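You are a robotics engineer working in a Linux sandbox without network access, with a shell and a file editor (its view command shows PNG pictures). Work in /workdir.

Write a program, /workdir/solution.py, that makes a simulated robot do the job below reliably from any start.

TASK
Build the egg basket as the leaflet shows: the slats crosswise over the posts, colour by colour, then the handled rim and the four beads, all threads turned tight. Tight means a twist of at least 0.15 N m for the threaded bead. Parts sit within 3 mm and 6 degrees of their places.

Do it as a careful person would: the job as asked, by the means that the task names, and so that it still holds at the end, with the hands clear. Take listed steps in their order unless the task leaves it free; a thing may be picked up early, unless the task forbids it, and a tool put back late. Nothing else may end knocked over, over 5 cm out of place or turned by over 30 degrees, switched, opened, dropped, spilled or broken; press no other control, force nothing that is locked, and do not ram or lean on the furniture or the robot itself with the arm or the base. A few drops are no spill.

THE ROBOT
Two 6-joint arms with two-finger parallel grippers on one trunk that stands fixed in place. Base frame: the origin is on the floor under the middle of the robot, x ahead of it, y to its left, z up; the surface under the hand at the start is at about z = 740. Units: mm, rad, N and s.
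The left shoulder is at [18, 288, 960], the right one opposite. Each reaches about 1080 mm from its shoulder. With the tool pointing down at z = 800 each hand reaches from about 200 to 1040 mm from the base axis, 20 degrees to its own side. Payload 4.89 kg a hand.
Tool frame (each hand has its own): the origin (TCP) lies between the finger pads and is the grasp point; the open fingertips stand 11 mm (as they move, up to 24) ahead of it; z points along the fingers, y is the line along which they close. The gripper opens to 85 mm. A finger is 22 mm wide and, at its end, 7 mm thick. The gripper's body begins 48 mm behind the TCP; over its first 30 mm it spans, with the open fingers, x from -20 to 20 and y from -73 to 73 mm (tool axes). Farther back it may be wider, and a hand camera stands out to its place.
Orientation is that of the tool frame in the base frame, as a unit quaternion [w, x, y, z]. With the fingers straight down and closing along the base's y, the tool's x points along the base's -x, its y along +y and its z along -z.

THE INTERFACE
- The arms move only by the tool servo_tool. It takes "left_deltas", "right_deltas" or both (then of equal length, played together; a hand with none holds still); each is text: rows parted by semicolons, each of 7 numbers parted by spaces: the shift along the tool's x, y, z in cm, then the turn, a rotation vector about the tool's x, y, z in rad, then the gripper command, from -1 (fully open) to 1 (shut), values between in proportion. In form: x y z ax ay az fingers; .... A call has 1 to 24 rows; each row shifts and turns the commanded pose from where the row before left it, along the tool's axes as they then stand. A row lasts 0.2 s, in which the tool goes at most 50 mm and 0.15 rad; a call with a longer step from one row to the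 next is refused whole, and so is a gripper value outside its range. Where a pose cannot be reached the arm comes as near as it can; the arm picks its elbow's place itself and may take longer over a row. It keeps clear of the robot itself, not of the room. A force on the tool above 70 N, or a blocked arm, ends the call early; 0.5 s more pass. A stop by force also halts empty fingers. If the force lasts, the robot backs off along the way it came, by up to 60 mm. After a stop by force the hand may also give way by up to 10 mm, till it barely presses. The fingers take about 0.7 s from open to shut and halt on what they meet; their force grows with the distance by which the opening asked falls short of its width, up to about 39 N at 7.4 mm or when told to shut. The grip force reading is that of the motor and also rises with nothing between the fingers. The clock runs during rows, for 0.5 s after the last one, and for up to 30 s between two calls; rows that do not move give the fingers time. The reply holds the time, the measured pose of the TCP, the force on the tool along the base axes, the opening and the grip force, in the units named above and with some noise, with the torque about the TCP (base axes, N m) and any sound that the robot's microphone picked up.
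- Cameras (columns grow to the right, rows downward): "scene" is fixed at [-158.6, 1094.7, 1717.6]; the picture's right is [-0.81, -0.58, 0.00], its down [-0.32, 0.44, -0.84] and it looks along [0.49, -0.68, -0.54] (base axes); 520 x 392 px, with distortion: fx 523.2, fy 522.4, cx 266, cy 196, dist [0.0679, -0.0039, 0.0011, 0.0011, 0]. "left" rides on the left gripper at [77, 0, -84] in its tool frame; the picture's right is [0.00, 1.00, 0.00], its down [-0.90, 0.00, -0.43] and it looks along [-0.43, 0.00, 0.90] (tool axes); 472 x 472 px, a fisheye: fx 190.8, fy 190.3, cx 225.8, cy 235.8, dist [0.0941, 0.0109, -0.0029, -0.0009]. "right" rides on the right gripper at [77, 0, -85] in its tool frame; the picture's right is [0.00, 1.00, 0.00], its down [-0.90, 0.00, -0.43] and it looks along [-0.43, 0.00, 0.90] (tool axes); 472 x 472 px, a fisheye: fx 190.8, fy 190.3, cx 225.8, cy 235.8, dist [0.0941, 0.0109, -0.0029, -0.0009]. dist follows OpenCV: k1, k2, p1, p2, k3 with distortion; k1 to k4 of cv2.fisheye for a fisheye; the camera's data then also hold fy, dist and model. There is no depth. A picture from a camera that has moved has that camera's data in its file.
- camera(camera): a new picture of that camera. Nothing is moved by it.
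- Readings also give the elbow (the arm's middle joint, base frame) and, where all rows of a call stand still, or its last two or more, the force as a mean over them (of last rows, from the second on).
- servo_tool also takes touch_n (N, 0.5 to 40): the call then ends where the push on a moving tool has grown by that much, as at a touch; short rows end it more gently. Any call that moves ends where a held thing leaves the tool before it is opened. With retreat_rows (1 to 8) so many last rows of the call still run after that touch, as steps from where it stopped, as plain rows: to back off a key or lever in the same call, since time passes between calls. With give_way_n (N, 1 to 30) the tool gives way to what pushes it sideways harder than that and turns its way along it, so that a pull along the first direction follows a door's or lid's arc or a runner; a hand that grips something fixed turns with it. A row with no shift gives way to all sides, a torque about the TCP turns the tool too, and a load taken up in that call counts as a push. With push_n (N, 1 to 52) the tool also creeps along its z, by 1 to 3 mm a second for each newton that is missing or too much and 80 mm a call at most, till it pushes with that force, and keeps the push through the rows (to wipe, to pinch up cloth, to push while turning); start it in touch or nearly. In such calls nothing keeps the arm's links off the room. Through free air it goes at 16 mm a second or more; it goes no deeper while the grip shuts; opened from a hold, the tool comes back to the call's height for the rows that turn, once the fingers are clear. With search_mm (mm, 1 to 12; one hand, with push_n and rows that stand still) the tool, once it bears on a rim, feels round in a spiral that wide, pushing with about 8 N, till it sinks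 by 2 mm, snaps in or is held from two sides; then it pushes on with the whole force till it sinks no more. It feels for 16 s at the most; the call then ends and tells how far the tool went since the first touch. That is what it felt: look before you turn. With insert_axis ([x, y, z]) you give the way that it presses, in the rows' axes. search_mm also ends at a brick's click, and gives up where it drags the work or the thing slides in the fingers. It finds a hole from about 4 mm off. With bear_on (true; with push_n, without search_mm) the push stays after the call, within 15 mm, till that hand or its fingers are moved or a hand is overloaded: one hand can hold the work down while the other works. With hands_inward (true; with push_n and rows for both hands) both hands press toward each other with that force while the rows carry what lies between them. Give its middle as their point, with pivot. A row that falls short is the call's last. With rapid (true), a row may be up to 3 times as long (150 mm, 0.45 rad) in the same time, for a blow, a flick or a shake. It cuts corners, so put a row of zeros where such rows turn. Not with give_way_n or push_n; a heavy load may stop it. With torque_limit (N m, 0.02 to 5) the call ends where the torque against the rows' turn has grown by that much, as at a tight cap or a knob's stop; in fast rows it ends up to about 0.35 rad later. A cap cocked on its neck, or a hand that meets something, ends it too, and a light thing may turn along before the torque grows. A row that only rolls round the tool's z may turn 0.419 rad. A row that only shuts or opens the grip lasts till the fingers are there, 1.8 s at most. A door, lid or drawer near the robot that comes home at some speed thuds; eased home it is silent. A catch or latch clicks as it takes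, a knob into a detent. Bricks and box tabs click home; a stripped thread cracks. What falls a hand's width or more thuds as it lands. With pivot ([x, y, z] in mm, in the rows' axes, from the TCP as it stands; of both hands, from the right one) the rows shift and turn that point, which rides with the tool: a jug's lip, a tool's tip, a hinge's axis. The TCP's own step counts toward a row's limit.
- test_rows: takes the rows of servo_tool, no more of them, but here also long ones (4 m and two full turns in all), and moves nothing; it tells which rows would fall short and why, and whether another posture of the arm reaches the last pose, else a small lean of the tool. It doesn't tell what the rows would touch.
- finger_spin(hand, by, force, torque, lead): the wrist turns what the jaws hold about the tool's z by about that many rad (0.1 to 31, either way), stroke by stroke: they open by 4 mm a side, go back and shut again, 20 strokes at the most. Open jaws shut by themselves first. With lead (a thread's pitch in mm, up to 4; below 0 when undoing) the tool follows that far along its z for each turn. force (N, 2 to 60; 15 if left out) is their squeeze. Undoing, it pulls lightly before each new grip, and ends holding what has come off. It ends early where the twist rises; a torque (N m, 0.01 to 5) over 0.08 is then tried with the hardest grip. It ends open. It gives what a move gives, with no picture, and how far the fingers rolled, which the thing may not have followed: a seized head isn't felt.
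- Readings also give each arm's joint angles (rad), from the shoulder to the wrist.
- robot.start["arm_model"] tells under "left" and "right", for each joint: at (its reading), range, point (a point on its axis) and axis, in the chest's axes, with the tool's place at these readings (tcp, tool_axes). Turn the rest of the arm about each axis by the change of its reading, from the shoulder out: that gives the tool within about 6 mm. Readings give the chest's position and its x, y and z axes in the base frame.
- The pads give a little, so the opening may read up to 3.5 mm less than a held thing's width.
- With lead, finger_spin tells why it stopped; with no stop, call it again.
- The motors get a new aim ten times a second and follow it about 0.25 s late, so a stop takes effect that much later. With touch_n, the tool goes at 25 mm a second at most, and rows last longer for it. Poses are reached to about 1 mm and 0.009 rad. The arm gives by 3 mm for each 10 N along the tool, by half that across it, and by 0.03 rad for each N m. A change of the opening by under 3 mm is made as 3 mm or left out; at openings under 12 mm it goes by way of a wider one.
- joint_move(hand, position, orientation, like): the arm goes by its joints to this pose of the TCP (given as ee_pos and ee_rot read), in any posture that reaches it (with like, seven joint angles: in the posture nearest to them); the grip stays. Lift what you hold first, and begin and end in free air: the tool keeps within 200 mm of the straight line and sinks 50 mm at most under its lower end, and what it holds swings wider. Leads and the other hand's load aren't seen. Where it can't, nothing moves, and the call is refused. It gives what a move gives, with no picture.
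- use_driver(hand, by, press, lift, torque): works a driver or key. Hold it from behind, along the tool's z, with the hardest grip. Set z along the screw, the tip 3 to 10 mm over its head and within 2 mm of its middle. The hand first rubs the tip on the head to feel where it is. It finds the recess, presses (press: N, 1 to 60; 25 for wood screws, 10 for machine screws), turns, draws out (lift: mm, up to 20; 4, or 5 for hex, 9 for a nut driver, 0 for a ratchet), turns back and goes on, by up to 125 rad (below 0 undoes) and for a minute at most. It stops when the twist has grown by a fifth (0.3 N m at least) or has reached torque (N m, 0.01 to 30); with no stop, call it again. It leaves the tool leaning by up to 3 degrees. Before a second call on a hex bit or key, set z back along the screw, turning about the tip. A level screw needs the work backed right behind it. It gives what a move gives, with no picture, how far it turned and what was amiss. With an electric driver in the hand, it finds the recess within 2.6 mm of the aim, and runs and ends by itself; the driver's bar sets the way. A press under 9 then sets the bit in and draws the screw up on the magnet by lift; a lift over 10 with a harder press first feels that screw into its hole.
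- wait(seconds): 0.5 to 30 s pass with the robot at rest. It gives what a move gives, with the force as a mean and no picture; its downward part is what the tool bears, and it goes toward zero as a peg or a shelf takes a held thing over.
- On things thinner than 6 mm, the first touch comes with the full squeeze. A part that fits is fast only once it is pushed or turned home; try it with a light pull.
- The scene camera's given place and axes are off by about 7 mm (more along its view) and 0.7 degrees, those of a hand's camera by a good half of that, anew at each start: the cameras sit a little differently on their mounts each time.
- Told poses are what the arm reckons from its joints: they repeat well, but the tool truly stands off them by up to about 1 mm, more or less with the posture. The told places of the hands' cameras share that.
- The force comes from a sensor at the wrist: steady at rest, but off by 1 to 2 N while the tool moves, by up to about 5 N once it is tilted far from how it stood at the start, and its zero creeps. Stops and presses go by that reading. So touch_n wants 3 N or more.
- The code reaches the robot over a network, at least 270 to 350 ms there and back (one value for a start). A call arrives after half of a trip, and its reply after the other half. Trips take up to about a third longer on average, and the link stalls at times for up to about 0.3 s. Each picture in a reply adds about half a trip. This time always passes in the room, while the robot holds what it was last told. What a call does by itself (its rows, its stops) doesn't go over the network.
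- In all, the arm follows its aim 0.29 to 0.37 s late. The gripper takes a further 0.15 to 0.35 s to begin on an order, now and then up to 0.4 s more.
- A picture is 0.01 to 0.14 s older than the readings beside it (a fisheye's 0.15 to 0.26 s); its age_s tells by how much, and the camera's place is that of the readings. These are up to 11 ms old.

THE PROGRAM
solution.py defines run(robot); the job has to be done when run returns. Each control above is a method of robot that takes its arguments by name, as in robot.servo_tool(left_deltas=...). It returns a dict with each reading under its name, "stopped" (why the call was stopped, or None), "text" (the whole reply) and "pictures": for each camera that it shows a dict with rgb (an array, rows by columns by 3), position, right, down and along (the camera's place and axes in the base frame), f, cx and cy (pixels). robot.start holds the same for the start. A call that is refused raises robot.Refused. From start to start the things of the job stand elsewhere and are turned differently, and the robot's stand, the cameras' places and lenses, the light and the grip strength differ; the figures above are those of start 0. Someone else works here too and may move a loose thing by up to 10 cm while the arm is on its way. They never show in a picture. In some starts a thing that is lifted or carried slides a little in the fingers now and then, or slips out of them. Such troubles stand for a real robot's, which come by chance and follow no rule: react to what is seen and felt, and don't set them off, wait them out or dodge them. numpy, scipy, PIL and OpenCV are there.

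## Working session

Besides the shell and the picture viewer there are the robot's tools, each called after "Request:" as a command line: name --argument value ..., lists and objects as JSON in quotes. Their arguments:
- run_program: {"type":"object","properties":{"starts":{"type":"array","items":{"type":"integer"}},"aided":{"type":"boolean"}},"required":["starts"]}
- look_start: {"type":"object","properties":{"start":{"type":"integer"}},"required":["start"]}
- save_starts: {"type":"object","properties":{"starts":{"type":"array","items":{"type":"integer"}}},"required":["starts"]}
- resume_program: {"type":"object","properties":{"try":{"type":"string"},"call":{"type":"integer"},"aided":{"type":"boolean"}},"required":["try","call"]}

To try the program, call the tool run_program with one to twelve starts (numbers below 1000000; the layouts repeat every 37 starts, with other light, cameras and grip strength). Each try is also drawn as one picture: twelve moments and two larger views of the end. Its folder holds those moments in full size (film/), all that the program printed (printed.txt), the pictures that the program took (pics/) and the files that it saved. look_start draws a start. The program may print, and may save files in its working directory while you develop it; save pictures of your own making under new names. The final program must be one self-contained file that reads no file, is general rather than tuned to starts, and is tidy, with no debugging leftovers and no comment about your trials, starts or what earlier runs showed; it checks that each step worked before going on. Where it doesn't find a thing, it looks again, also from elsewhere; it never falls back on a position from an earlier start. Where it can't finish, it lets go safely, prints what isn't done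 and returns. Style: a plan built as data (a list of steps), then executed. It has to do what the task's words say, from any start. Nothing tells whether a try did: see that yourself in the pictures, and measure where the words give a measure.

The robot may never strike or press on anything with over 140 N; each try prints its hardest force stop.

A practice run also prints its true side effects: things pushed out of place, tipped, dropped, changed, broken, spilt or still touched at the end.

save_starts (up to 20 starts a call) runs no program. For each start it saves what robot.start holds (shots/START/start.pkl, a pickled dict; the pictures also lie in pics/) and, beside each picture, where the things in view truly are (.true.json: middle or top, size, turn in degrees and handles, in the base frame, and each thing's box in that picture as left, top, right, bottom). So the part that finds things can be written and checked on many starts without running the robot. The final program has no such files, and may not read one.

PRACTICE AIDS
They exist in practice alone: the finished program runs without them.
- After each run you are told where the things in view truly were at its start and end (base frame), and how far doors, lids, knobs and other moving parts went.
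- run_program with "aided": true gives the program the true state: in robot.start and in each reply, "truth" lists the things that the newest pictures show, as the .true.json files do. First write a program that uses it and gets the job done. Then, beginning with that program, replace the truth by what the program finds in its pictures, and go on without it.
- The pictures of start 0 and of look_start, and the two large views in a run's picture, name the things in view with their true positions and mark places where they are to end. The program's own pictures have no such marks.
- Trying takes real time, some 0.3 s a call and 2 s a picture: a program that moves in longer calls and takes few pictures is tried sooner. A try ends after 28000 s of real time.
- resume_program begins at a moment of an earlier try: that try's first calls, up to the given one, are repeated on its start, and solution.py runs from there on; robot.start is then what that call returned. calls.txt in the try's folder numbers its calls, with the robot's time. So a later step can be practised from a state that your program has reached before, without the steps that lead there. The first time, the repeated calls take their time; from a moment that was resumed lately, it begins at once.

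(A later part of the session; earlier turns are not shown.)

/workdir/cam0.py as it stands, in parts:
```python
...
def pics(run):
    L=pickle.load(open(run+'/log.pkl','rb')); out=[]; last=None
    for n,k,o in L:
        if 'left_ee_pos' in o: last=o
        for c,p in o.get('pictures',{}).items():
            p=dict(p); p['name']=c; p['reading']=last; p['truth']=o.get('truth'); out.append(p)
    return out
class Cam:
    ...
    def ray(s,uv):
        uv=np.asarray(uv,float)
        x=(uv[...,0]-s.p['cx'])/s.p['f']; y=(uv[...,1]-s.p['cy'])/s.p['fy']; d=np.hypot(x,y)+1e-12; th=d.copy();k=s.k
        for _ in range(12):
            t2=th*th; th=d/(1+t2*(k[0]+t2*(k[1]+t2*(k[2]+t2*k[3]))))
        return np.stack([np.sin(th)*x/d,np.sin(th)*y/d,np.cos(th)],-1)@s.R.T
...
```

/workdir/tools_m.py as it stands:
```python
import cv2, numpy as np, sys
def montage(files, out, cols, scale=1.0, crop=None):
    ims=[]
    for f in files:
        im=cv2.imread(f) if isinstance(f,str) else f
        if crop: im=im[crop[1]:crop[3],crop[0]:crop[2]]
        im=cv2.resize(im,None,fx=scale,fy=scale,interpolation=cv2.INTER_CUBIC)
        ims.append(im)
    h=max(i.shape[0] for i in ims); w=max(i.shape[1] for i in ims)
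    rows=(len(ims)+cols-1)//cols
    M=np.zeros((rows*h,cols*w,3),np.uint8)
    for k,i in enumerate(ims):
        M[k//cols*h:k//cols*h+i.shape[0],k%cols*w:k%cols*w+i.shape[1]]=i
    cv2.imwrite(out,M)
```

View /workdir/tmp/a.png

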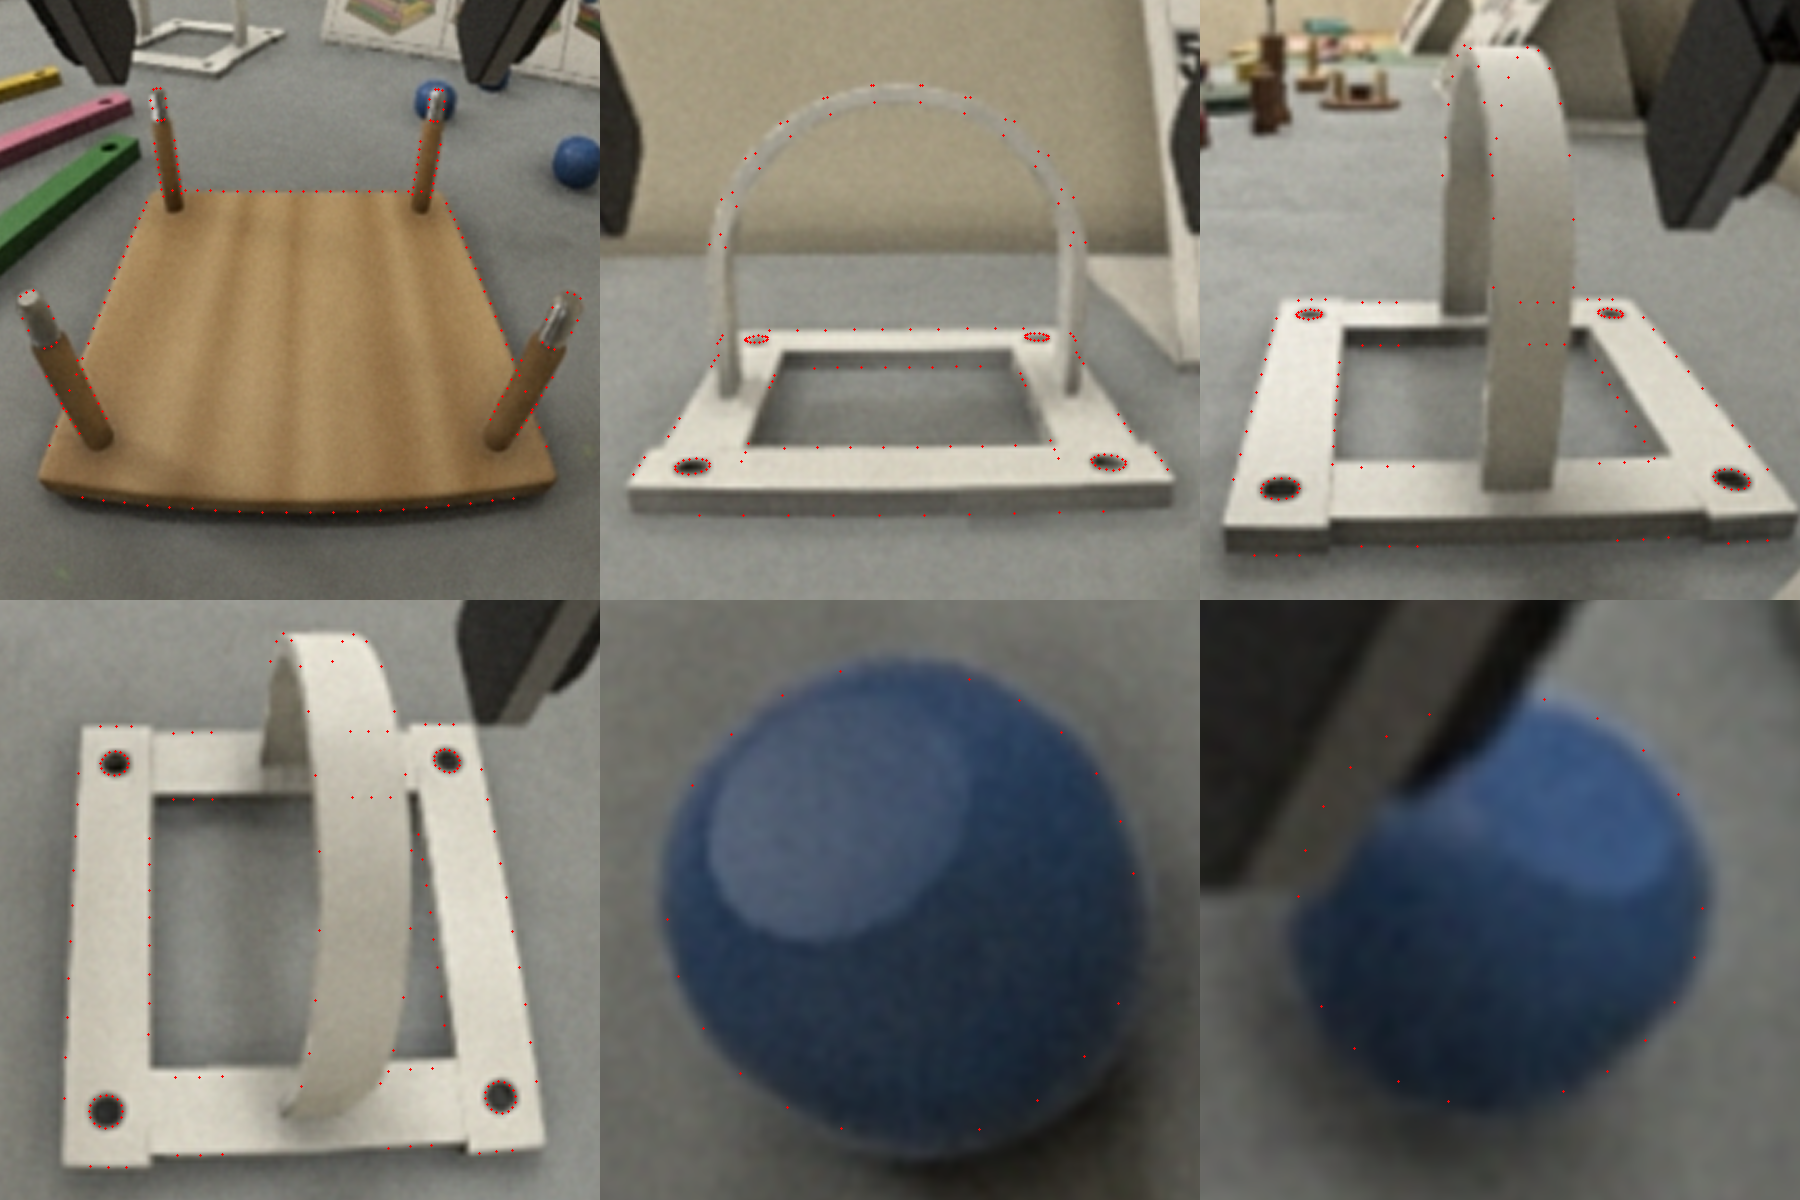

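```bash
cd /workdir
mkdir -p src; cat > src/a_geometry.py <<'E'
"""Builds the egg basket: three layers of slats, the handled rim and four threaded beads.

Parts are found by colour in the hand cameras' pictures and placed exactly by fitting their
known outlines to the pictures' edges. Lengths are in mm, angles in rad, poses are 4 x 4 matrices.
"""
from dataclasses import dataclass
from itertools import product

import cv2
import numpy as np
from scipy.ndimage import gaussian_filter1d
from scipy.spatial.transform import Rotation

PI = np.pi

# The kit. Every part has its origin in the middle of its underside.
POST = 52.0            # posts and holes lie this far from the middle
BOARD_TOP = 8.0
SHOULDER_TOP = 52.0    # where a wooden post ends and its threaded stud begins
STUD_TOP = 63.0
SLAT_HEIGHT = 12.0
RIM_HEIGHT = 98.0
BEAD_HEIGHT = 24.0
HOLE_RADIUS = 4.75
CORNERS = [(sx * POST, sy * POST) for sx, sy in product((1, -1), repeat=2)]


class Trouble(Exception):
    """A step did not work out."""


# ---------------------------------------------------------------- poses

def frame(position=(0, 0, 0), turn=(0, 0, 0)):
    pose = np.eye(4)
    pose[:3, :3] = Rotation.from_rotvec(turn).as_matrix()
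    pose[:3, 3] = position
    return pose


def flat(x, y, z, yaw=0.0):
    return frame((x, y, z), (0, 0, yaw))


def twist(six):
    return frame(six[:3], six[3:])


def inverse(pose):
    return np.linalg.inv(pose)


def carry(pose, points):
    return np.asarray(points, float) @ pose[:3, :3].T + pose[:3, 3]


def turn_of(pose):
    return Rotation.from_matrix(pose[:3, :3]).as_rotvec()


def yaw_of(pose):
    return np.arctan2(-pose[0, 1], pose[1, 1])


def lean_of(pose):
    """The angle between the pose's z axis and the upward direction."""
    return np.arccos(np.clip(pose[2, 2], -1, 1))


def raised(pose, by):
    return frame((0, 0, by)) @ pose


def wrap(angle, period=2 * PI):
    return (angle + period / 2) % period - period / 2


def length(vectors):
    return np.linalg.norm(vectors, axis=-1)


def unit(vectors):
    return vectors / (length(vectors)[..., None] + 1e-12)


def apart(one, other):
    """The level distance between two poses."""
    return length(one[:2, 3] - other[:2, 3])


DOWN = frame(turn=(0, PI, 0))
UP = np.array([0.0, 0.0, 1.0])


# ---------------------------------------------------------------- shapes

@dataclass
class Block:
    """A box that stands for some solid piece; a piece hides no edge of its own group."""
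    pose: np.ndarray
    half: np.ndarray
    group: int = 0

    def distance(self, points):
        beyond = np.abs(carry(inverse(self.pose), points)) - self.half
        return length(np.maximum(beyond, 0)) + np.minimum(beyond.max(-1), 0)

    def hides(self, points, eye, margin):
        back = inverse(self.pose)
        start = carry(back, points)
        way = carry(back, eye) - start + 1e-9
        one, other = (-self.half - margin - start) / way, (self.half + margin - start) / way
        enter, leave = np.minimum(one, other).max(1), np.maximum(one, other).min(1)
        return (enter < leave) & (leave > 0) & (enter < 1)

    def points(self, spacing=6.0):
        axes = [np.linspace(-h, h, int(np.ceil(2 * h / spacing)) + 1) for h in self.half]
        return carry(self.pose, np.stack(np.meshgrid(*axes), -1).reshape(-1, 3))


def box(low, high, group=0):
    low, high = np.array(low, float), np.array(high, float)
    return Block(frame((low + high) / 2), np.abs(high - low) / 2, group)


def edge(points, tangents, weight=1.0, group=0):
    """Edge samples as rows of point, tangent, weight and group."""
    rows = np.empty((len(points), 8))
    rows[:, :3], rows[:, 3:6], rows[:, 6], rows[:, 7] = points, tangents, weight, group
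    return rows


def along(start, end, spacing):
    start, end = np.array(start, float), np.array(end, float)
    count = max(2, round(length(end - start) / spacing))
    return start + np.linspace(0, 1, count)[:, None] * (end - start), unit(end - start)


def wall_edges(start, end, height, eye, spacing=5.0):
    """The upper and, if the wall is in view, the lower edge of a wall that faces to the right."""
    foot, tangent = along((*start, 0), (*end, 0), spacing)
    top = foot + height * UP
    outward = np.cross(tangent, UP)
    if (eye - top[0]) @ outward <= 0:
        return [edge(top, tangent)]
    width = length(np.cross(unit(top - eye), unit(foot - eye)) @ tangent[:, None])
    weight = np.where((width > 0.002) & (width < 0.016), 0.3, 0.8)
    return [edge(top, tangent, weight), edge(foot, tangent, weight)]


def ring_edge(x, y, z, radius, weight=1.0, count=12):
    angle = np.arange(count) * 2 * PI / count
    spoke = np.stack([np.cos(angle), np.sin(angle), 0 * angle], 1)
    return edge((x, y, z) + radius * spoke, np.cross(UP, spoke), weight)


def rod_edges(x, y, radius, low, high, eye, group, weight=1.0):
    side = radius * unit(np.cross(UP, eye - (x, y, 0)))
    return [edge(*along((x, y, low) + s * side, (x, y, high) + s * side, 3.0), weight, group)
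            for s in (1, -1)]


def quarter_turns(points):
    return [carry(flat(0, 0, 0, k * PI / 2), points) for k in range(4)]


def board_outline(eye, rounding=2.0):
    edges = []
    inner = 66 - rounding
    for start, end in quarter_turns([(inner, -60, 0), (inner, 60, 0)]):
        core, tangent = along(start, end, 4.0)
        outward = np.cross(tangent, UP)
        side_seen = (eye - start) @ outward > rounding
        core[:, 2] = rounding if side_seen else BOARD_TOP - rounding
        normal = unit(np.cross(tangent, eye - core))
        edges.append(edge(core + rounding * normal, tangent, 0.6 if side_seen else 1.0))
    for group, (x, y) in enumerate(CORNERS, 1):
        edges += rod_edges(x, y, 4.0, BOARD_TOP + 5, SHOULDER_TOP - 2, eye, group)
        edges += rod_edges(x, y, 3.0, SHOULDER_TOP + 3, STUD_TOP - 2, eye, group, 0.7)
    return edges


def slat_outline(eye):
    edges = []
    for s in (1, -1):
        edges += wall_edges((63 * s, 9 * s), (-63 * s, 9 * s), SLAT_HEIGHT, eye)
        edges += wall_edges((66 * s, -6 * s), (66 * s, 6 * s), SLAT_HEIGHT, eye, 3.0)
        edges.append(ring_edge(s * POST, 0, SLAT_HEIGHT, HOLE_RADIUS))
    return edges


def rim_outline(eye):
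    edges = [ring_edge(x, y, 8, HOLE_RADIUS) for x, y in CORNERS]
    for s in (1, -1):
        for start, end in [((63, 63), (-63, 63)), ((-38, 41), (38, 41)), ((41, 38), (41, -38)),
                           ((63, -38), (63, 38)), ((66, 44), (66, 60)), ((66, -60), (66, -44))]:
            edges += wall_edges(s * np.array(start), s * np.array(end), 8, eye, 6.0)
        angle = np.linspace(0, PI, 25)
        spoke = np.stack([np.cos(angle), 0 * angle, np.sin(angle)], 1)
        arch = (0, 8 * s, 44) + 54 * spoke
        seen = ((eye - arch) * spoke).sum(1) > 5
        edges.append(edge(arch[seen], np.cross((0, 1, 0), spoke[seen]), 0.7, 1))
    return edges


def bead_outline(eye, count=28):
    """The bead is an ellipsoid of revolution, cut flat at both ends."""
    middle, axes = np.array([0, 0, BEAD_HEIGHT / 2]), np.array([13.0, 13.0, 15.0])
    sight = unit(eye - middle)
    across = unit(np.cross(sight, (0.6, 0.8, 0.0) if abs(sight[2]) > 0.99 else UP))
    angle = np.arange(count)[:, None] * 2 * PI / count
    spoke = np.cos(angle) * across + np.sin(angle) * np.cross(sight, across)
    slant = 13.0 / length(eye - middle)
    normal = np.sqrt(1 - slant ** 2) * spoke + slant * sight
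    points = axes ** 2 * normal / length(axes * normal)[:, None]
    cut = np.abs(points[:, 2]) > middle[2]
    points[cut, :2] = 7.8 * unit(points[cut, :2])
    points[cut, 2] = middle[2] * np.sign(points[cut, 2])
    return [edge(middle + points, np.cross(sight, spoke))]


def arch_blocks():
    legs = [box((50 * s, -8, 8), (54 * s, 8, 44), 1) for s in (1, -1)]
    bow = [Block(frame((0, 0, 44), (0, -a, 0)) @ frame((52, 0, 0)), np.array([2.0, 8.0, 8.5]), 1)
           for a in (np.arange(10) + 0.5) * PI / 10]
    return legs + bow


class Shape:
    def __init__(self, name, outline, blocks):
        self.name, self.outline, self.blocks = name, outline, blocks
        self.points = np.vstack([block.points() for block in blocks])


BOARD = Shape("board", board_outline,
              [box((-66, -66, 0), (66, 66, BOARD_TOP))]
              + [box((x - 3.5, y - 3.5, BOARD_TOP), (x + 3.5, y + 3.5, STUD_TOP), group)
                 for group, (x, y) in enumerate(CORNERS, 1)])
SLAT = Shape("slat", slat_outline, [box((-66, -9, 0), (66, 9, SLAT_HEIGHT))])
RIM = Shape("rim", rim_outline,
            [box((-66, 41 * s, 0), (66, 63 * s, 8)) for s in (1, -1)]
            + [box((41 * s, -41, 0), (63 * s, 41, 8)) for s in (1, -1)] + arch_blocks())
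BEAD = Shape("bead", bead_outline,
             [Block(flat(0, 0, 12, a), np.array([12.0, 5.0, 12.0])) for a in np.arange(4) * PI / 4])


def fingertip(opening):
    """How far the fingertips stand ahead of the TCP; they swing on 57.5 mm links."""
    return np.sqrt(57.5 ** 2 - (opening / 2 - 5.5) ** 2) - 33.0


def finger_blocks(opening):
    """The fingers, their links and the palm, in the tool frame."""
    gap, tip = opening / 2, fingertip(opening)
    blocks = [box((-20, -45, -48), (20, 45, -70)), box((-38, -45, -62), (38, 45, -150))]
    for s in (1, -1):
        blocks += [box((-11, s * gap, tip), (11, s * (gap + 8), tip - 20)),
                   box((-11, s * gap, tip - 20), (11, s * (gap + 14), tip - 38)),
                   box((-14, s * gap, tip - 38), (14, s * (gap + 22), tip - 46)),
                   box((-20, s * (gap - 2), tip - 46), (20, s * (gap + 20), -62))]
        wrist = np.array([0, s * (gap + 26), tip - 51])
        knuckle = np.array([0, s * (58 + opening / 20), -65 - opening / 4])
        way = wrist - knuckle
        blocks.append(Block(frame((wrist + knuckle) / 2, (-np.arctan2(way[1], way[2]), 0, 0)),
                            np.array([14.0, 7.0, length(way) / 2 + 6])))
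    return blocks


@dataclass(eq=False)
class Part:
    """A part's pose is given in the tool frame of its holder, in the frame of its base,
    or else in the robot's base frame."""
    shape: Shape
    colour: str
    pose: np.ndarray
    holder: object = None
    base: object = None

    def place(self, tool=None):
        if self.holder is not None:
            return (self.holder.pose if tool is None else tool) @ self.pose
        return self.pose if self.base is None else self.base.pose @ self.pose

    def __str__(self):
        return f"{self.colour} {self.shape.name}"
E
cat > src/b_fitting.py <<'E'


# ---------------------------------------------------------------- pictures and outline fitting

class View:
    """One picture of a hand's fisheye camera."""

    def __init__(self, picture, hand):
        self.hand = hand
        self.lens = picture
        self.light = ((np.asarray(picture["rgb"]) / 255.0) ** 2.2).astype(np.float32)
        self.told = camera_pose(picture)
        self.tool = self.told @ inverse(hand.mount)
        self.fingers = finger_blocks(hand.opening)

    @property
    def camera(self):
        return self.told @ twist(self.hand.mount_error)

    def project(self, points):
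        camera = self.camera
        x, y, z = np.moveaxis((points - camera[:3, 3]) @ camera[:3, :3], -1, 0)
        off_axis = np.hypot(x, y) + 1e-9
        angle = np.arctan2(off_axis, z)
        bent = np.polyval([*self.lens["dist"][3::-1], 1], np.minimum(angle, 1.5) ** 2)
        scale = angle * bent / off_axis
        return np.stack([self.lens["f"] * scale * x + self.lens["cx"],
                         self.lens["fy"] * scale * y + self.lens["cy"]], -1)

    def sample(self, pixels):
        pixels = pixels.astype(np.float32)
        return cv2.remap(self.light, pixels[..., 0], pixels[..., 1], cv2.INTER_CUBIC)

    def in_field(self, pixels):
        size = np.array(self.light.shape[1::-1])
        from_axis = length(pixels - (self.lens["cx"], self.lens["cy"]))
        return (from_axis < 0.47 * size.min()) & ((pixels > 4) & (pixels < size - 5)).all(-1)

    def past_fingers(self, points, margin=2.0):
        back = inverse(self.tool)
        points, eye = carry(back, points), carry(back, self.camera[:3, 3])
        return ~np.any([block.hides(points, eye, margin) for block in self.fingers], axis=0)

    def shows(self, part):
        return part.holder is None or part.holder is self.hand


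def camera_pose(picture):
    pose = frame(picture["position"])
    axes = np.array([picture["right"], picture["down"], picture["along"]], float).T
    pose[:3, :3] = Rotation.from_matrix(axes).as_matrix()
    return pose


def visible_outline(view, part, parts):
    """The samples of the part's outline that nothing hides in this view, in the part's frame."""
    place, eye = part.place(view.tool), view.camera[:3, 3]
    samples = np.vstack(part.shape.outline(carry(inverse(place), eye)))
    points = carry(place, samples[:, :3])
    seen = view.in_field(view.project(points)) & view.past_fingers(points)
    for other in {part, *parts}:
        if view.shows(other) and seen.any():
            back = inverse(other.place(view.tool))
            own_points, own_eye = carry(back, points), carry(back, eye)
            margin = -0.3 if other.base is not None and other is not part else 1.0
            for block in other.shape.blocks:
                hidden = block.hides(own_points, own_eye, margin)
                seen &= ~hidden | ((other is part) & (samples[:, 7] == block.group))
    return samples[seen]


def find_edges(view, pixels, normals, reach):
    """For each pixel, the offset along its normal to the best edge nearby, and its contrast."""
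    steps = np.arange(-reach - 1.5, reach + 1.51, 0.25)
    line = pixels[:, None] + steps[None, :, None] * normals[:, None]
    sideways = (normals[:, ::-1] * (-1, 1))[:, None]
    profile = sum(view.sample(line + k * sideways) for k in (-0.8, 0, 0.8)) / 3
    slope = 4 * gaussian_filter1d(profile, 2.0, axis=1, order=1)
    slope = length(slope / np.sqrt(np.abs(profile.mean(1, keepdims=True)) + 0.01))
    peak = np.zeros(slope.shape, bool)
    peak[:, 5:-5] = (slope[:, 5:-5] >= slope[:, 4:-6]) & (slope[:, 5:-5] > slope[:, 6:-4])
    best = np.clip((slope * peak * np.exp(-0.5 * (steps / reach) ** 2)).argmax(1), 1, len(steps) - 2)
    before, at, after = (slope[np.arange(len(best)), best + k] for k in (-1, 0, 1))
    offset = steps[best] + 0.125 * np.clip((before - after) / (before - 2 * at + after - 1e-9), -1, 1)
    return offset, at * peak.any(1)


class Match:
    """A part's outline samples in one view, paired with the edges found there."""
    FAINT, CLEAR = 0.025, 0.08

    def __init__(self, view, part, parts, reach):
        self.view, self.part = view, part
        samples = visible_outline(view, part, parts)
        self.points, self.count = samples[:, :3], len(samples)
        if self.count:
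            pixels = self.pixels(self.points)
            tangents = unit(self.pixels(self.points + 0.1 * samples[:, 3:6]) - pixels)
            self.normals = tangents[:, ::-1] * (1, -1)
            offset, contrast = find_edges(view, pixels, self.normals, reach)
            self.edges = pixels + offset[:, None] * self.normals
            self.found = contrast > self.FAINT
            self.weight = samples[:, 6] * self.found * np.minimum(contrast / self.CLEAR, 1)

    def pixels(self, points):
        return self.view.project(carry(self.part.place(self.view.tool), points))

    def misses(self):
        return ((self.pixels(self.points) - self.edges) * self.normals).sum(1)


def agreement(views, part, parts, tolerance=0.8):
    """The share of the part's visible outline that lies on an edge, and the number of samples."""
    matches = [m for m in (Match(v, part, parts, 1.5) for v in views) if m.count]
    hits = sum((m.found & (np.abs(m.misses()) < tolerance)).sum() for m in matches)
    count = sum(m.count for m in matches)
    return hits / max(count, 1), count


def fit(views, slack, parts, reaches=(4.0, 2.5, 1.5, 1.2), hand=None):
    """Moves the parts in `slack` until their outlines lie on the edges in the views.

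    `slack` gives the likely error of each part's three shifts and three turns: in the tool's
    axes for a held part, else in its own. Parts seated on a base move with it.
    With `hand`, the mounting error of that hand's camera is fitted as well.
    """
    free = list(slack)
    first = [part.pose for part in free]
    spread = np.concatenate([slack[part] for part in free] + [MOUNT_SLACK] * (hand is not None))
    first_error = None if hand is None else hand.mount_error
    riders = [part for part in parts if part.base in slack and part not in slack]

    def assume(values):
        for k, (part, pose) in enumerate(zip(free, first)):
            change = twist(values[6 * k:6 * k + 6])
            part.pose = pose @ change if part.holder is None else change @ pose
        if hand is not None:
            hand.mount_error = first_error + values[-6:]

    values, live = np.zeros(len(spread)), np.flatnonzero(spread)
    for reach in reaches:
        matches = [Match(view, part, parts, reach) for view in views for part in free + riders
                   if view.shows(part)]
        matches = [m for m in matches if m.count]
        if not matches:
            return
        trust = np.concatenate([m.weight * (0.4 if m.part in riders else 1.0) for m in matches])

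        def misses(at):
            assume(at)
            return np.concatenate([m.misses() for m in matches])

        now = misses(values)
        slopes = np.stack([(misses(values + 1e-3 * spread * (np.arange(len(spread)) == k)) - now) * 1e3
                           for k in live], 1)
        start = values[live] / spread[live]
        step, scale = np.zeros(len(live)), 0.25 * reach
        for _ in range(8):
            weight = trust ** 2 / (scale ** 2 + (now + slopes @ step) ** 2)
            normal = slopes.T @ (weight[:, None] * slopes) + np.eye(len(live))
            step = -np.linalg.solve(normal, slopes.T @ (weight * now) + start)
        values[live] += step * spread[live]
        assume(values)


MOUNT_SLACK = np.array([4.0, 4.0, 4.0, 0.008, 0.008, 0.008])
ON_TABLE = np.array([5.0, 5.0, 0.3, 0.0, 0.0, 0.08])
E
cat > dev.py <<'E'
import os
os.environ['OMP_NUM_THREADS']='1'; os.environ['OPENBLAS_NUM_THREADS']='1'
import glob, pickle, json, time
_src=''.join(open(f).read() for f in sorted(glob.glob('/workdir/src/*.py')))
exec(compile(_src,'core','exec'))
from tools_m import montage
class FakeHand:
    def __init__(s,name,start):
        s.name=name; q=start[name+'_ee_rot']
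        s.pose=frame(start[name+'_ee_pos'],Rotation.from_quat([*q[1:],q[0]]).as_rotvec())
        s.mount=inverse(s.pose)@camera_pose(start['pictures'][name]); s.mount_error=np.zeros(6); s.opening=85.
def overlay(view,parts,allparts=None,size=600,pad=10,crop=True):
    uv=[];ok=[]
    for p in parts:
        m=Match(view,p,allparts or parts,1.5)
        if m.count: uv.append(m.pixels(m.points)); ok.append(m.found&(abs(m.misses())<.8))
    rgb=np.ascontiguousarray(np.asarray(view.lens['rgb'])[...,::-1])
    if not uv: return cv2.resize(cv2.rotate(rgb,cv2.ROTATE_180),(size,size))
    uv=np.vstack(uv); ok=np.concatenate(ok)
    c=(uv.max(0)+uv.min(0))/2; h=(uv.max(0)-uv.min(0)).max()/2+pad
    if not crop: c=np.array([236,236.]); h=236
    S=size/2/h
    im=cv2.warpAffine(rgb,np.array([[-S,0,size/2+S*c[0]],[0,-S,size/2+S*c[1]]]),(size,size),flags=cv2.INTER_CUBIC)
    for u,k in zip(size/2-S*(uv-c),ok): cv2.circle(im,tuple(int(round(v)) for v in u),1,(255,255,0) if k else (0,0,255),-1)
    return im
def brief(T): return '(%.2f %.2f %.2f | %s)'%(*T[:3,3],' '.join('%.2f'%v for v in np.degrees(turn_of(T))))
E
cat > t1.py <<'E'
from dev import *
import cam0
st=pickle.load(open('shots/0/start.pkl','rb')); H=FakeHand('left',st)
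V=[View(p,H) for p in cam0.pics('runs/004_start0')]
mk=lambda s,x,y,a: Part(s,'',flat(x,y,740,np.radians(a)))
for rounding in (1.0,2.0,3.0):
  BOARD.outline=lambda e: board_outline(e,rounding)
  H.mount_error=np.zeros(6)
  parts=[mk(BOARD,625,-1,25),mk(SLAT,624,125,5),mk(SLAT,597,-130,-9),mk(SLAT,670,189,-15),mk(SLAT,713,-194,6)]
  t=time.time(); fit(V[:5],{p:ON_TABLE for p in parts},parts,(6,4,2.5,1.5,1.2,1.2),H); print(rounding,time.time()-t,H.mount_error.round(4))
  print([brief(p.pose) for p in parts[:2]],[np.round(agreement(V[:5],p,parts),2) for p in parts])
  for v in V[:9]:
    b=Part(BOARD,'',parts[0].pose); fit([v],{b:ON_TABLE},[b]); print('   ',brief(inverse(parts[0].pose)@b.pose),np.round(agreement([v],b,[b]),2))
BOARD.outline=board_outline
rim=mk(RIM,893,214,-90); bead=mk(BEAD,807,-12,0)
for v in V[9:16]:
    fit([v],{rim:ON_TABLE},[rim]); print('rim',brief(rim.pose),np.round(agreement([v],rim,[rim]),2))
for v in V[16:]:
    fit([v],{bead:ON_TABLE},[bead]); print('bead',brief(bead.pose),np.round(agreement([v],bead,[bead]),2))
def fingers(v):
    im=np.asarray(v.lens['rgb'])[...,::-1].copy()
    c=cam0.Cam(v.lens,H.mount_error); g=np.stack(np.meshgrid(np.arange(472),np.arange(472)),-1).reshape(-1,2)
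    m=v.past_fingers(c.t+300*c.ray(g),0).reshape(472,472).astype(np.uint8)
    cv2.drawContours(im,cv2.findContours(1-m,cv2.RETR_LIST,cv2.CHAIN_APPROX_NONE)[0],-1,(0,0,255),1); return cv2.resize(im,(600,600))
H.opening=18; v2=View(cam0.pics('runs/003_start0')[2],H)
montage([overlay(V[0],parts[:1],parts),overlay(V[10],[rim]),overlay(V[17],[bead]),fingers(V[0]),fingers(v2)],'tmp/a.png',3)
E
python3 t1.py
```

```text
1.0 0.57401442527771 [ 2.2820e+00  2.1881e+00 -9.1330e-01  1.0000e-04  9.0000e-04  1.0400e-02]
['(624.32 -1.69 739.99 | 0.00 0.00 24.28)', '(623.79 124.19 740.04 | 0.00 0.00 4.47)'] [array([8.700e-01, 1.085e+03]), array([  0.97, 451.  ]), array([  0.98, 448.  ]), array([  1., 317.]), array([  0.99, 366.  ])]
    (0.06 0.19 0.06 | 0.00 0.00 -0.17) [  0.9 218. ]
    (0.26 -0.01 0.02 | 0.00 0.00 0.15) [  0.81 218.  ]
    (-0.05 -0.13 0.16 | 0.00 0.00 0.08) [  0.89 218.  ]
    (-0.13 0.09 -0.15 | 0.00 0.00 0.18) [  0.91 211.  ]
    (-0.32 0.14 -0.43 | 0.00 0.00 -0.18) [  0.83 220.  ]
    (0.03 0.50 0.49 | 0.00 0.00 -0.11) [  0.92 215.  ]
    (0.28 -0.16 -0.59 | 0.00 0.00 0.19) [  0.91 222.  ]
    (0.71 0.08 0.13 | 0.00 0.00 -0.09) [  0.83 215.  ]
    (-0.31 0.14 -0.31 | 0.00 0.00 0.06) [  0.89 222.  ]
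2.0 0.5539736747741699 [ 2.2764e+00  2.1161e+00 -7.4790e-01  1.0000e-04  9.0000e-04  1.0200e-02]
['(624.32 -1.68 740.53 | 0.00 0.00 24.29)', '(623.77 124.16 739.91 | 0.00 0.00 4.48)'] [array([8.800e-01, 1.085e+03]), array([  0.97, 451.  ]), array([  0.98, 449.  ]), array([  1., 318.]), array([  0.99, 368.  ])]
    (0.07 0.18 0.07 | 0.00 0.00 -0.16) [  0.9 218. ]
    (0.24 0.00 0.06 | 0.00 0.00 0.13) [  0.82 218.  ]
    (-0.05 -0.14 0.18 | 0.00 0.00 0.11) [  0.89 218.  ]
    (-0.12 0.08 -0.12 | 0.00 0.00 0.16) [  0.92 211.  ]
    (-0.31 0.13 -0.39 | 0.00 0.00 -0.18) [  0.84 220.  ]
    (0.08 0.48 0.35 | 0.00 0.00 -0.08) [  0.97 214.  ]
    (0.21 -0.16 -0.51 | 0.00 0.00 0.18) [  0.9 222. ]
    (0.70 -0.02 0.03 | 0.00 0.00 -0.04) [  0.92 216.  ]
    (-0.32 0.21 -0.23 | 0.00 0.00 0.05) [  0.9 222. ]
3.0 0.5472016334533691 [ 2.2683e+00  2.0386e+00 -5.8440e-01  0.0000e+00  1.0000e-03  1.0000e-02]
['(624.34 -1.67 741.07 | 0.00 0.00 24.32)', '(623.75 124.13 739.78 | 0.00 0.00 4.49)'] [array([8.900e-01, 1.085e+03]), array([  0.97, 452.  ]), array([  0.98, 449.  ]), array([  1., 318.]), array([  0.99, 368.  ])]
    (0.05 0.18 0.09 | 0.00 0.00 -0.17) [  0.91 218.  ]
    (0.21 0.01 0.11 | 0.00 0.00 0.12) [  0.82 218.  ]
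    (-0.06 -0.13 0.22 | 0.00 0.00 0.09) [  0.89 218.  ]
    (-0.11 0.07 -0.08 | 0.00 0.00 0.16) [  0.92 210.  ]
    (-0.31 0.13 -0.33 | 0.00 0.00 -0.18) [  0.83 220.  ]
    (0.13 0.46 0.19 | 0.00 0.00 -0.08) [  0.92 214.  ]
    (0.12 -0.15 -0.41 | 0.00 0.00 0.18) [  0.91 222.  ]
    (0.66 0.01 -0.07 | 0.00 0.00 -0.06) [  0.92 214.  ]
    (-0.32 0.27 -0.13 | 0.00 0.00 0.04) [  0.87 222.  ]
rim (892.29 213.27 740.42 | 0.00 0.00 -89.92) [  0.78 215.  ]
rim (892.83 213.62 739.79 | 0.00 0.00 -89.91) [  0.96 248.  ]
rim (892.40 213.65 739.63 | 0.00 0.00 -89.95) [  0.92 252.  ]
rim (892.17 213.06 739.82 | 0.00 0.00 -89.88) [  0.79 217.  ]
rim (893.39 213.63 739.25 | -0.00 -0.00 -90.07) [  0.93 226.  ]
rim (893.13 213.23 739.75 | 0.00 0.00 -89.87) [  0.84 122.  ]
rim (892.94 213.99 739.52 | -0.00 -0.00 -90.01) [  0.93 242.  ]
bead (807.20 -12.88 740.08 | 0.00 0.00 0.00) [ 0.96 28.  ]
bead (806.75 -12.68 740.16 | 0.00 0.00 -0.01) [ 0.96 28.  ]
bead (807.00 -13.73 740.49 | 0.00 0.00 0.00) [ 0.96 28.  ]
bead (806.83 -14.82 740.57 | 0.00 0.00 -0.00) [ 0.71 28.  ]
```

View /workdir/tmp/a.png

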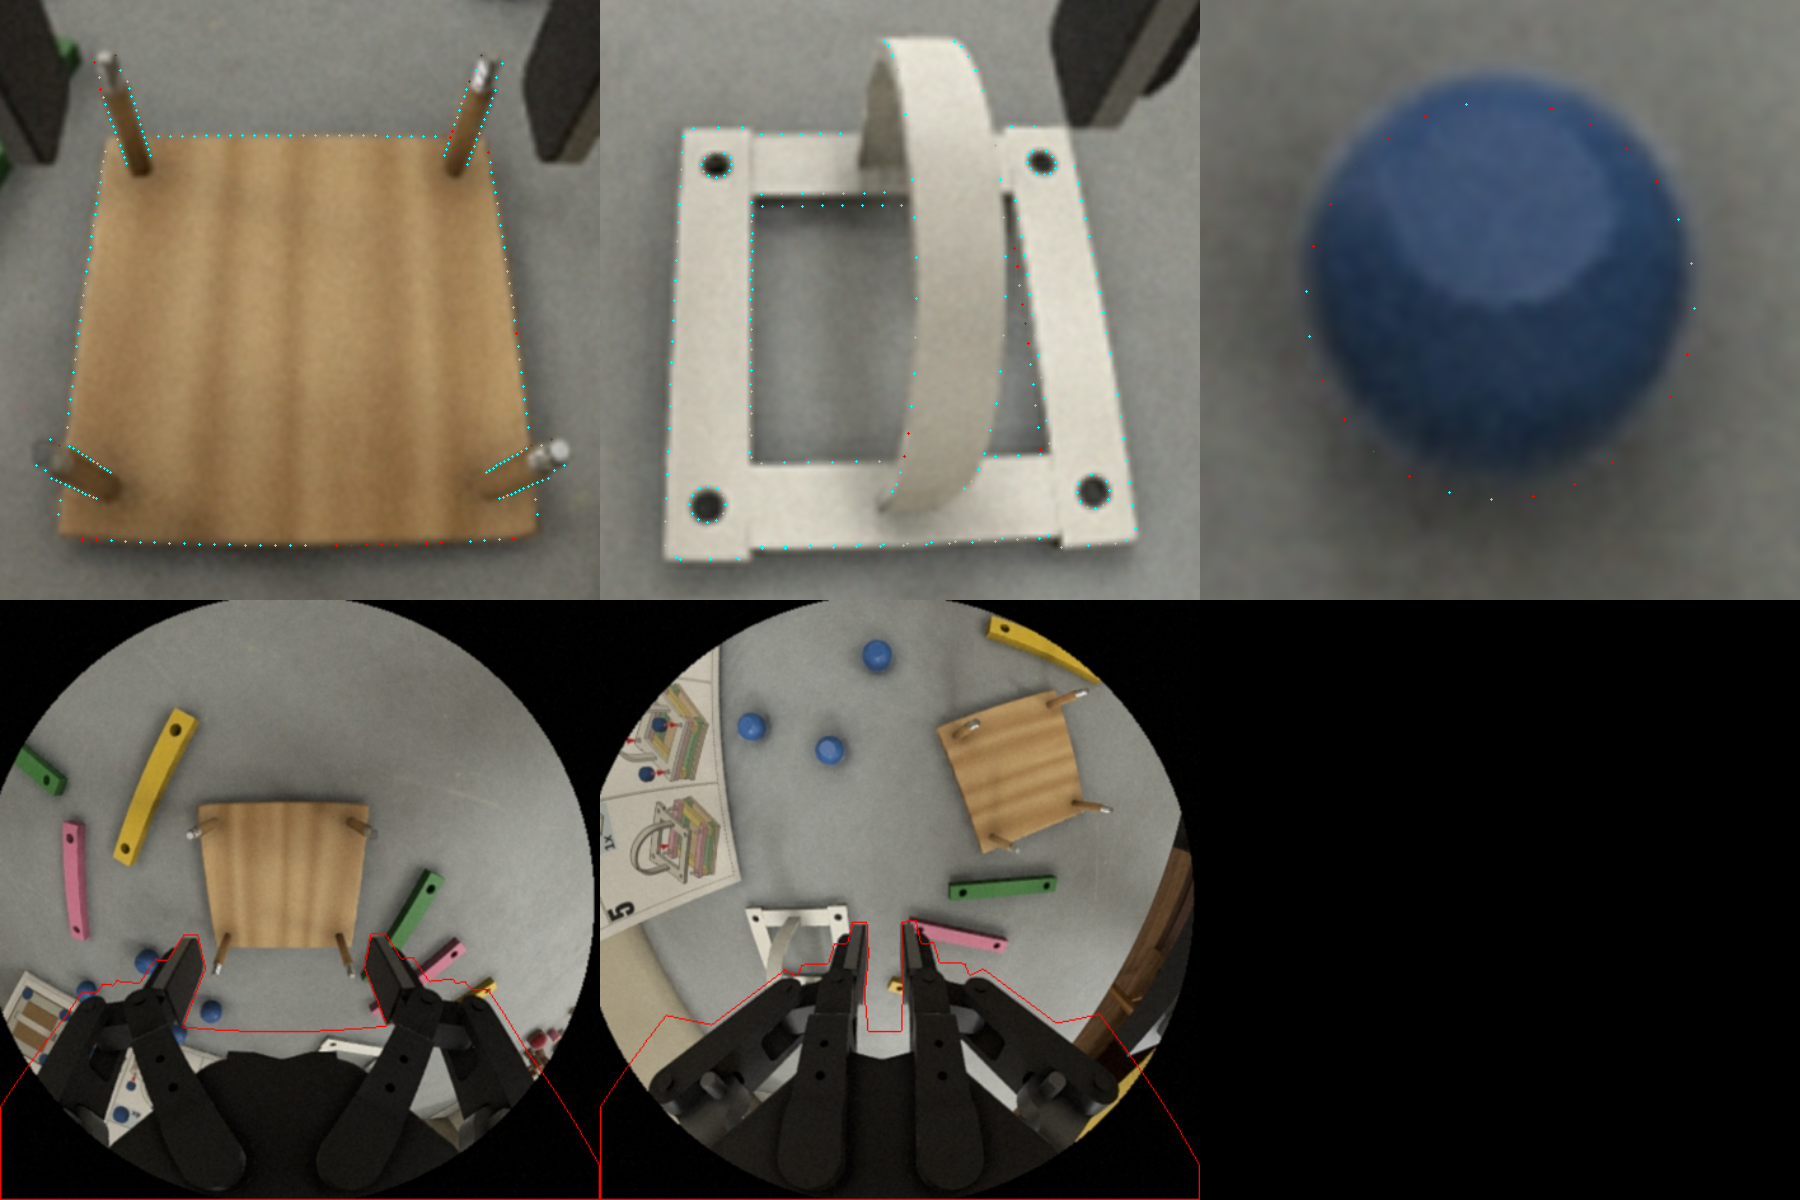

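```bash
cd /workdir; sed -i 's/def board_outline(eye, rounding=2.0)/def board_outline(eye, rounding=1.2)/; s/box((-20, -45, -48), (20, 45, -70))/box((-20, -45, -54), (20, 45, -70))/' src/a_geometry.py
cat > src/d_hand.py <<'E'


# ---------------------------------------------------------------- the arms

OPEN = 85.0


def reading_pose(reply, name):
    w, x, y, z = reply[name + "_ee_rot"]
    return frame(reply[name + "_ee_pos"], Rotation.from_quat((x, y, z, w)).as_rotvec())


class Hand:
    """One arm with its gripper and camera. `aim` follows the pose that the rows have commanded."""

    def __init__(self, robot, name):
        self.robot, self.name = robot, name
        self.side = 1 if name == "left" else -1
        self.note(robot.start)
        self.aim = self.pose
        self.asked = self.opening
        self.mount = inverse(self.pose) @ camera_pose(robot.start["pictures"][name])
        self.mount_error = np.zeros(6)
        model = robot.start["arm_model"][name]
        joints, normal = np.array(model["point"]), np.array(model["axis"][1])
        self.shoulder = joints[0] + robot.start["chest position"]
        self.plane_offset = (joints[5] - joints[0]) @ normal
        self.arm_length = sum(length(np.cross(joints[b] - joints[a], normal)) for a, b in ((1, 3), (3, 4)))
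        tool_z = np.array(model["tool_axes"][2])
        self.hand_length = (model["tcp"] - joints[5]) @ tool_z
        self.wrist_length = length(np.cross(model["tcp"] - joints[5], tool_z))

    def note(self, reply):
        self.pose = reading_pose(reply, self.name)
        self.opening = reply[self.name + "_grip_width"]
        self.force = np.array(reply[self.name + "_wrist_force"], float)
        self.torque = np.array(reply[self.name + "_torque"], float)

    def heading(self, tool):
        """The direction of the arm's plane when the tool is at this pose."""
        x, y, _ = carry(tool, (0, 0, -self.hand_length)) - self.shoulder
        return np.arctan2(y, x) - np.arcsin(np.clip(self.plane_offset / np.hypot(x, y), -1, 1))

    def roll(self, tool):
        """How far the last joint stands from the middle of its range at this pose."""
        return wrap(yaw_of(tool) - self.heading(tool))

    def spare_reach(self, tool):
        heading = self.heading(tool)
        normal = np.array([-np.sin(heading), np.cos(heading), 0])
        wrist = carry(tool, (0, 0, -self.hand_length))
        wrist = wrist - self.wrist_length * unit(np.cross(tool[:3, 2], normal))
        return self.arm_length - length(np.cross(wrist - self.shoulder, normal))

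    def path(self, start, end, pace):
        """Poses from start to end, a row apart, that turn the last joint within its range."""
        swing = self.heading(end) + self.roll(end) - self.heading(start) - self.roll(start)
        rest = turn_of(inverse(start) @ flat(0, 0, 0, -swing) @ end)
        way = end[:3, 3] - start[:3, 3]
        count = max(1, int(np.ceil(max(length(way) / pace, (abs(swing) + length(rest)) / 0.145))))
        poses = []
        for share in np.arange(1, count + 1) / count:
            pose = flat(0, 0, 0, share * swing) @ start @ frame(turn=share * rest)
            pose[:3, 3] = start[:3, 3] + share * way
            poses.append(pose)
        return poses

    def play(self, poses, openings, **options):
        """Sends one row for each pose; tells whether all of them were played to the end."""
        for first in range(0, len(poses), 24):
            chunk = poses[first:first + 24]
            rows = []
            for before, after, opening in zip([self.aim] + chunk, chunk, openings[first:]):
                step = inverse(before) @ after
                numbers = [*step[:3, 3] / 10, *turn_of(step), 1 - 2 * opening / OPEN]
                rows.append(" ".join(f"{number:.5f}" for number in numbers))
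            self.reply = self.robot.servo_tool(**{self.name + "_deltas": ";".join(rows)}, **options)
            self.note(self.reply)
            self.asked = openings[first + len(chunk) - 1]
            if self.reply["stopped"]:
                nearest = min([self.aim] + chunk, key=lambda pose: self.mismatch(pose))
                self.aim = nearest.copy()
                self.trust_reading()
                return False
            self.aim = chunk[-1]
        self.trust_reading()
        return True

    def mismatch(self, pose):
        step = inverse(pose) @ self.pose
        return length(step[:3, 3]) + 60 * length(turn_of(step))

    def trust_reading(self):
        """Draws the aim to within the arm's usual error of where the tool really stands."""
        shift = self.pose[:3, 3] - self.aim[:3, 3]
        turn = turn_of(self.pose @ inverse(self.aim))
        aim = frame(turn=turn - np.clip(turn, -0.006, 0.006)) @ self.aim
        aim[:3, 3] = self.aim[:3, 3] + shift - np.clip(shift, -0.6, 0.6)
        self.aim = aim

    def move(self, *targets, opening=None, pace=40.0, rest=2, **options):
        poses = []
        for start, end in zip((self.aim, *targets), targets):
            poses += self.path(start, end, pace)
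        poses += [targets[-1]] * rest
        opening = self.asked if opening is None else opening
        return self.play(poses, [min(opening, OPEN)] * len(poses), **options)

    def grip(self, opening):
        self.play([self.aim], [min(opening, OPEN)])

    def look(self):
        return View(self.robot.camera(camera=self.name)["pictures"][self.name], self)
E
cat > build.sh <<'E'
#!/bin/bash
# usage: build.sh [extra.py]   (extra overrides run)
cd /workdir; cat src/*.py $1 > solution.py; python3 -c "import ast;ast.parse(open('solution.py').read())"
E
chmod +x build.sh
cat > x_common.py <<'E'

import pickle
class Spy:
    def __init__(s,robot): s.r=robot; s.start=robot.start; s.Refused=robot.Refused; s.log=[]; s.truth=robot.start.get('truth'); s.t=0
    def __getattr__(s,n):
        f=getattr(s.r,n)
        def g(**k):
            o=f(**k); s.log.append((n,k,o)); s.t=o.get('t',s.t)
            if o.get('truth'): s.truth=o['truth']
            if o.get('stopped') and 'as much as was asked' not in o['stopped']: print('  STOP',len(s.log),o['stopped'][:300])
            return o
        return g
    def save(s): pickle.dump(s.log,open('log.pkl','wb'))
def brief(T): return '(%.2f %.2f %.2f | %s)'%(*T[:3,3],' '.join('%.2f'%v for v in np.degrees(turn_of(T))))
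E
cat x_common.py > x1.py; cat >> x1.py <<'E'
def run(robot):
    robot=Spy(robot)
    try: trial(robot)
    finally: robot.save()
def trial(robot):
    L,R=Hand(robot,'left'),Hand(robot,'right'); T=740.
    mk=lambda s,c,x,y,a: Part(s,c,flat(x,y,T,np.radians(a)))
    board=mk(BOARD,'wood',625,-1,25)
    sl=[mk(SLAT,'green',624,125,5),mk(SLAT,'green',603,-286,74),mk(SLAT,'yellow',597,-130,-9),mk(SLAT,'yellow',694,292,-24),mk(SLAT,'pink',670,189,-15),mk(SLAT,'pink',713,-194,6)]
    rim=mk(RIM,'white',864,213,-89); beads=[mk(BEAD,'blue',x,y,0) for x,y in((807,-12),(765,-97),(882,-43),(871,-180))]
    parts=[board,*sl,rim,*beads]
    def park(h): h.move(raised(h.aim,max(0,930-h.aim[2,3])),flat(520,430*h.side,980)@DOWN,opening=OPEN)
    park(R)
    for h,c in((L,sl[0]),(R,sl[2])):
        V=[]; x,y=c.pose[:2,3]; a=h.heading(flat(x,y,900)@DOWN)
        for dx,dy,z,yaw in((-50,50,210,1.0),(0,0,125,1.8),(0,0,125,0),(0,0,125,-1.8),(50,-50,210,-1.0)):
            h.move(flat(x+dx,y+dy,T+z,a+yaw)@DOWN,rest=3); V.append(h.look())
        near=[p for p in parts if apart(p.pose,c.pose)<220]
        fit(V,{p:ON_TABLE for p in near},parts,(7,4,2.5,1.5,1.2,1.2),h)
        print(h.name,h.mount_error.round(4),[round(agreement(V,p,parts)[0],2) for p in near],brief(board.pose))
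        park(h)
    def best(h,poses): return min(poses,key=lambda p:abs(h.roll(p)))
    HALF=flat(0,0,0,PI)
    def pick(h,p,z,w):
        g=flat(0,0,z)@DOWN
        if p.shape is not BEAD: p.pose=p.pose if abs(h.roll(p.pose@g))<PI/2 else p.pose@HALF
        h.move(flat(*(p.pose@g)[:2,3],920,yaw_of(p.pose))@DOWN,raised(p.pose@g,40),opening=w)
        v=h.look(); fit([v],{p:ON_TABLE*[1,1,1,1,1,p.shape is not BEAD]},parts); print('pick',p,brief(p.pose),agreement([v],p,parts))
        h.move(p.pose@g,touch_n=5); h.grip(0); print('  grip',h.opening,h.force)
        p.pose=inverse(h.pose)@p.pose; p.holder=h; print('  expect',brief(p.pose))
        h.move(raised(h.aim,15),pace=15,rest=0); h.move(raised(h.aim,80+15*(p.shape is not SLAT)))
    def hover(h,p,seat,gaps):
        for gap in gaps:
            h.move(raised(board.pose@seat,gap)@inverse(p.pose),rest=3)
            v=h.look(); fit([v],{p:np.array([3,1,2,.02,.05,.02])*[1,1,1,*[p.shape is not BEAD]*3],board:ON_TABLE},parts)
            print('  hover',gap,'held',brief(p.pose),np.round(agreement([v],p,parts),2),'board',brief(board.pose),np.round(agreement([v],board,parts),2),'off',brief(inverse(board.pose@seat)@p.place()))
    def seat_it(h,p,seat):
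        if abs(h.roll(board.pose@seat@inverse(p.pose)))>PI/2: seat=seat@HALF
        gap=STUD_TOP-seat[2,3]
        t=raised(board.pose@seat,gap+35)@inverse(p.pose)
        h.move(raised(h.aim,max(0,t[2,3]-h.aim[2,3])),raised(t,max(0,h.aim[2,3]-t[2,3])),rest=0)
        hover(h,p,seat,(gap+30,gap+6))
        for k in range(6):
            t=board.pose@seat@inverse(p.pose)
            h.move(raised(t,(h.aim[2,3]-t[2,3])+(1.5 if k else 0)))
            print('  aligned',brief(inverse(board.pose@seat)@p.place()))
            h.move(raised(t,-2),touch_n=5,pace=4)
            off=inverse(board.pose@seat)@p.place(); print('  down',brief(off),h.force,h.torque,bool(h.reply['stopped']))
            if off[2,3]<2: break
            v=h.look(); fit([v],{p:np.array([1,1,1,.02,.02,.02]),board:ON_TABLE},parts); print('   seen',brief(inverse(board.pose@seat)@p.place()),brief(board.pose))
        h.grip(32); p.holder=None; p.base=board; p.pose=seat
        h.move(raised(h.aim,70),pace=20); v=h.look(); fit([v],{board:ON_TABLE},parts); print('  after',brief(board.pose),np.round(agreement([v],p,parts),2),np.round(agreement([v],board,parts),2),robot.t,len(robot.log))
    last=None
    for k,p in enumerate(sl):
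        h=L if p.pose[1,3]>0 else R
        if last not in(None,h): park(last)
        last=h
        pick(h,p,26.5,36)
        layer=k//2; s=1 if k%2 else -1
        seat_it(h,p,flat(0,0,8+12*layer,PI/2*(layer%2))@flat(0,s*POST,0))
    park(R)
    pick(L,rim,98+10,36)
    seat_it(L,rim,flat(0,0,44))
    park(L)
    print('calls',len(robot.log))
E
./build.sh x1.py
```

```text
(no output)
```

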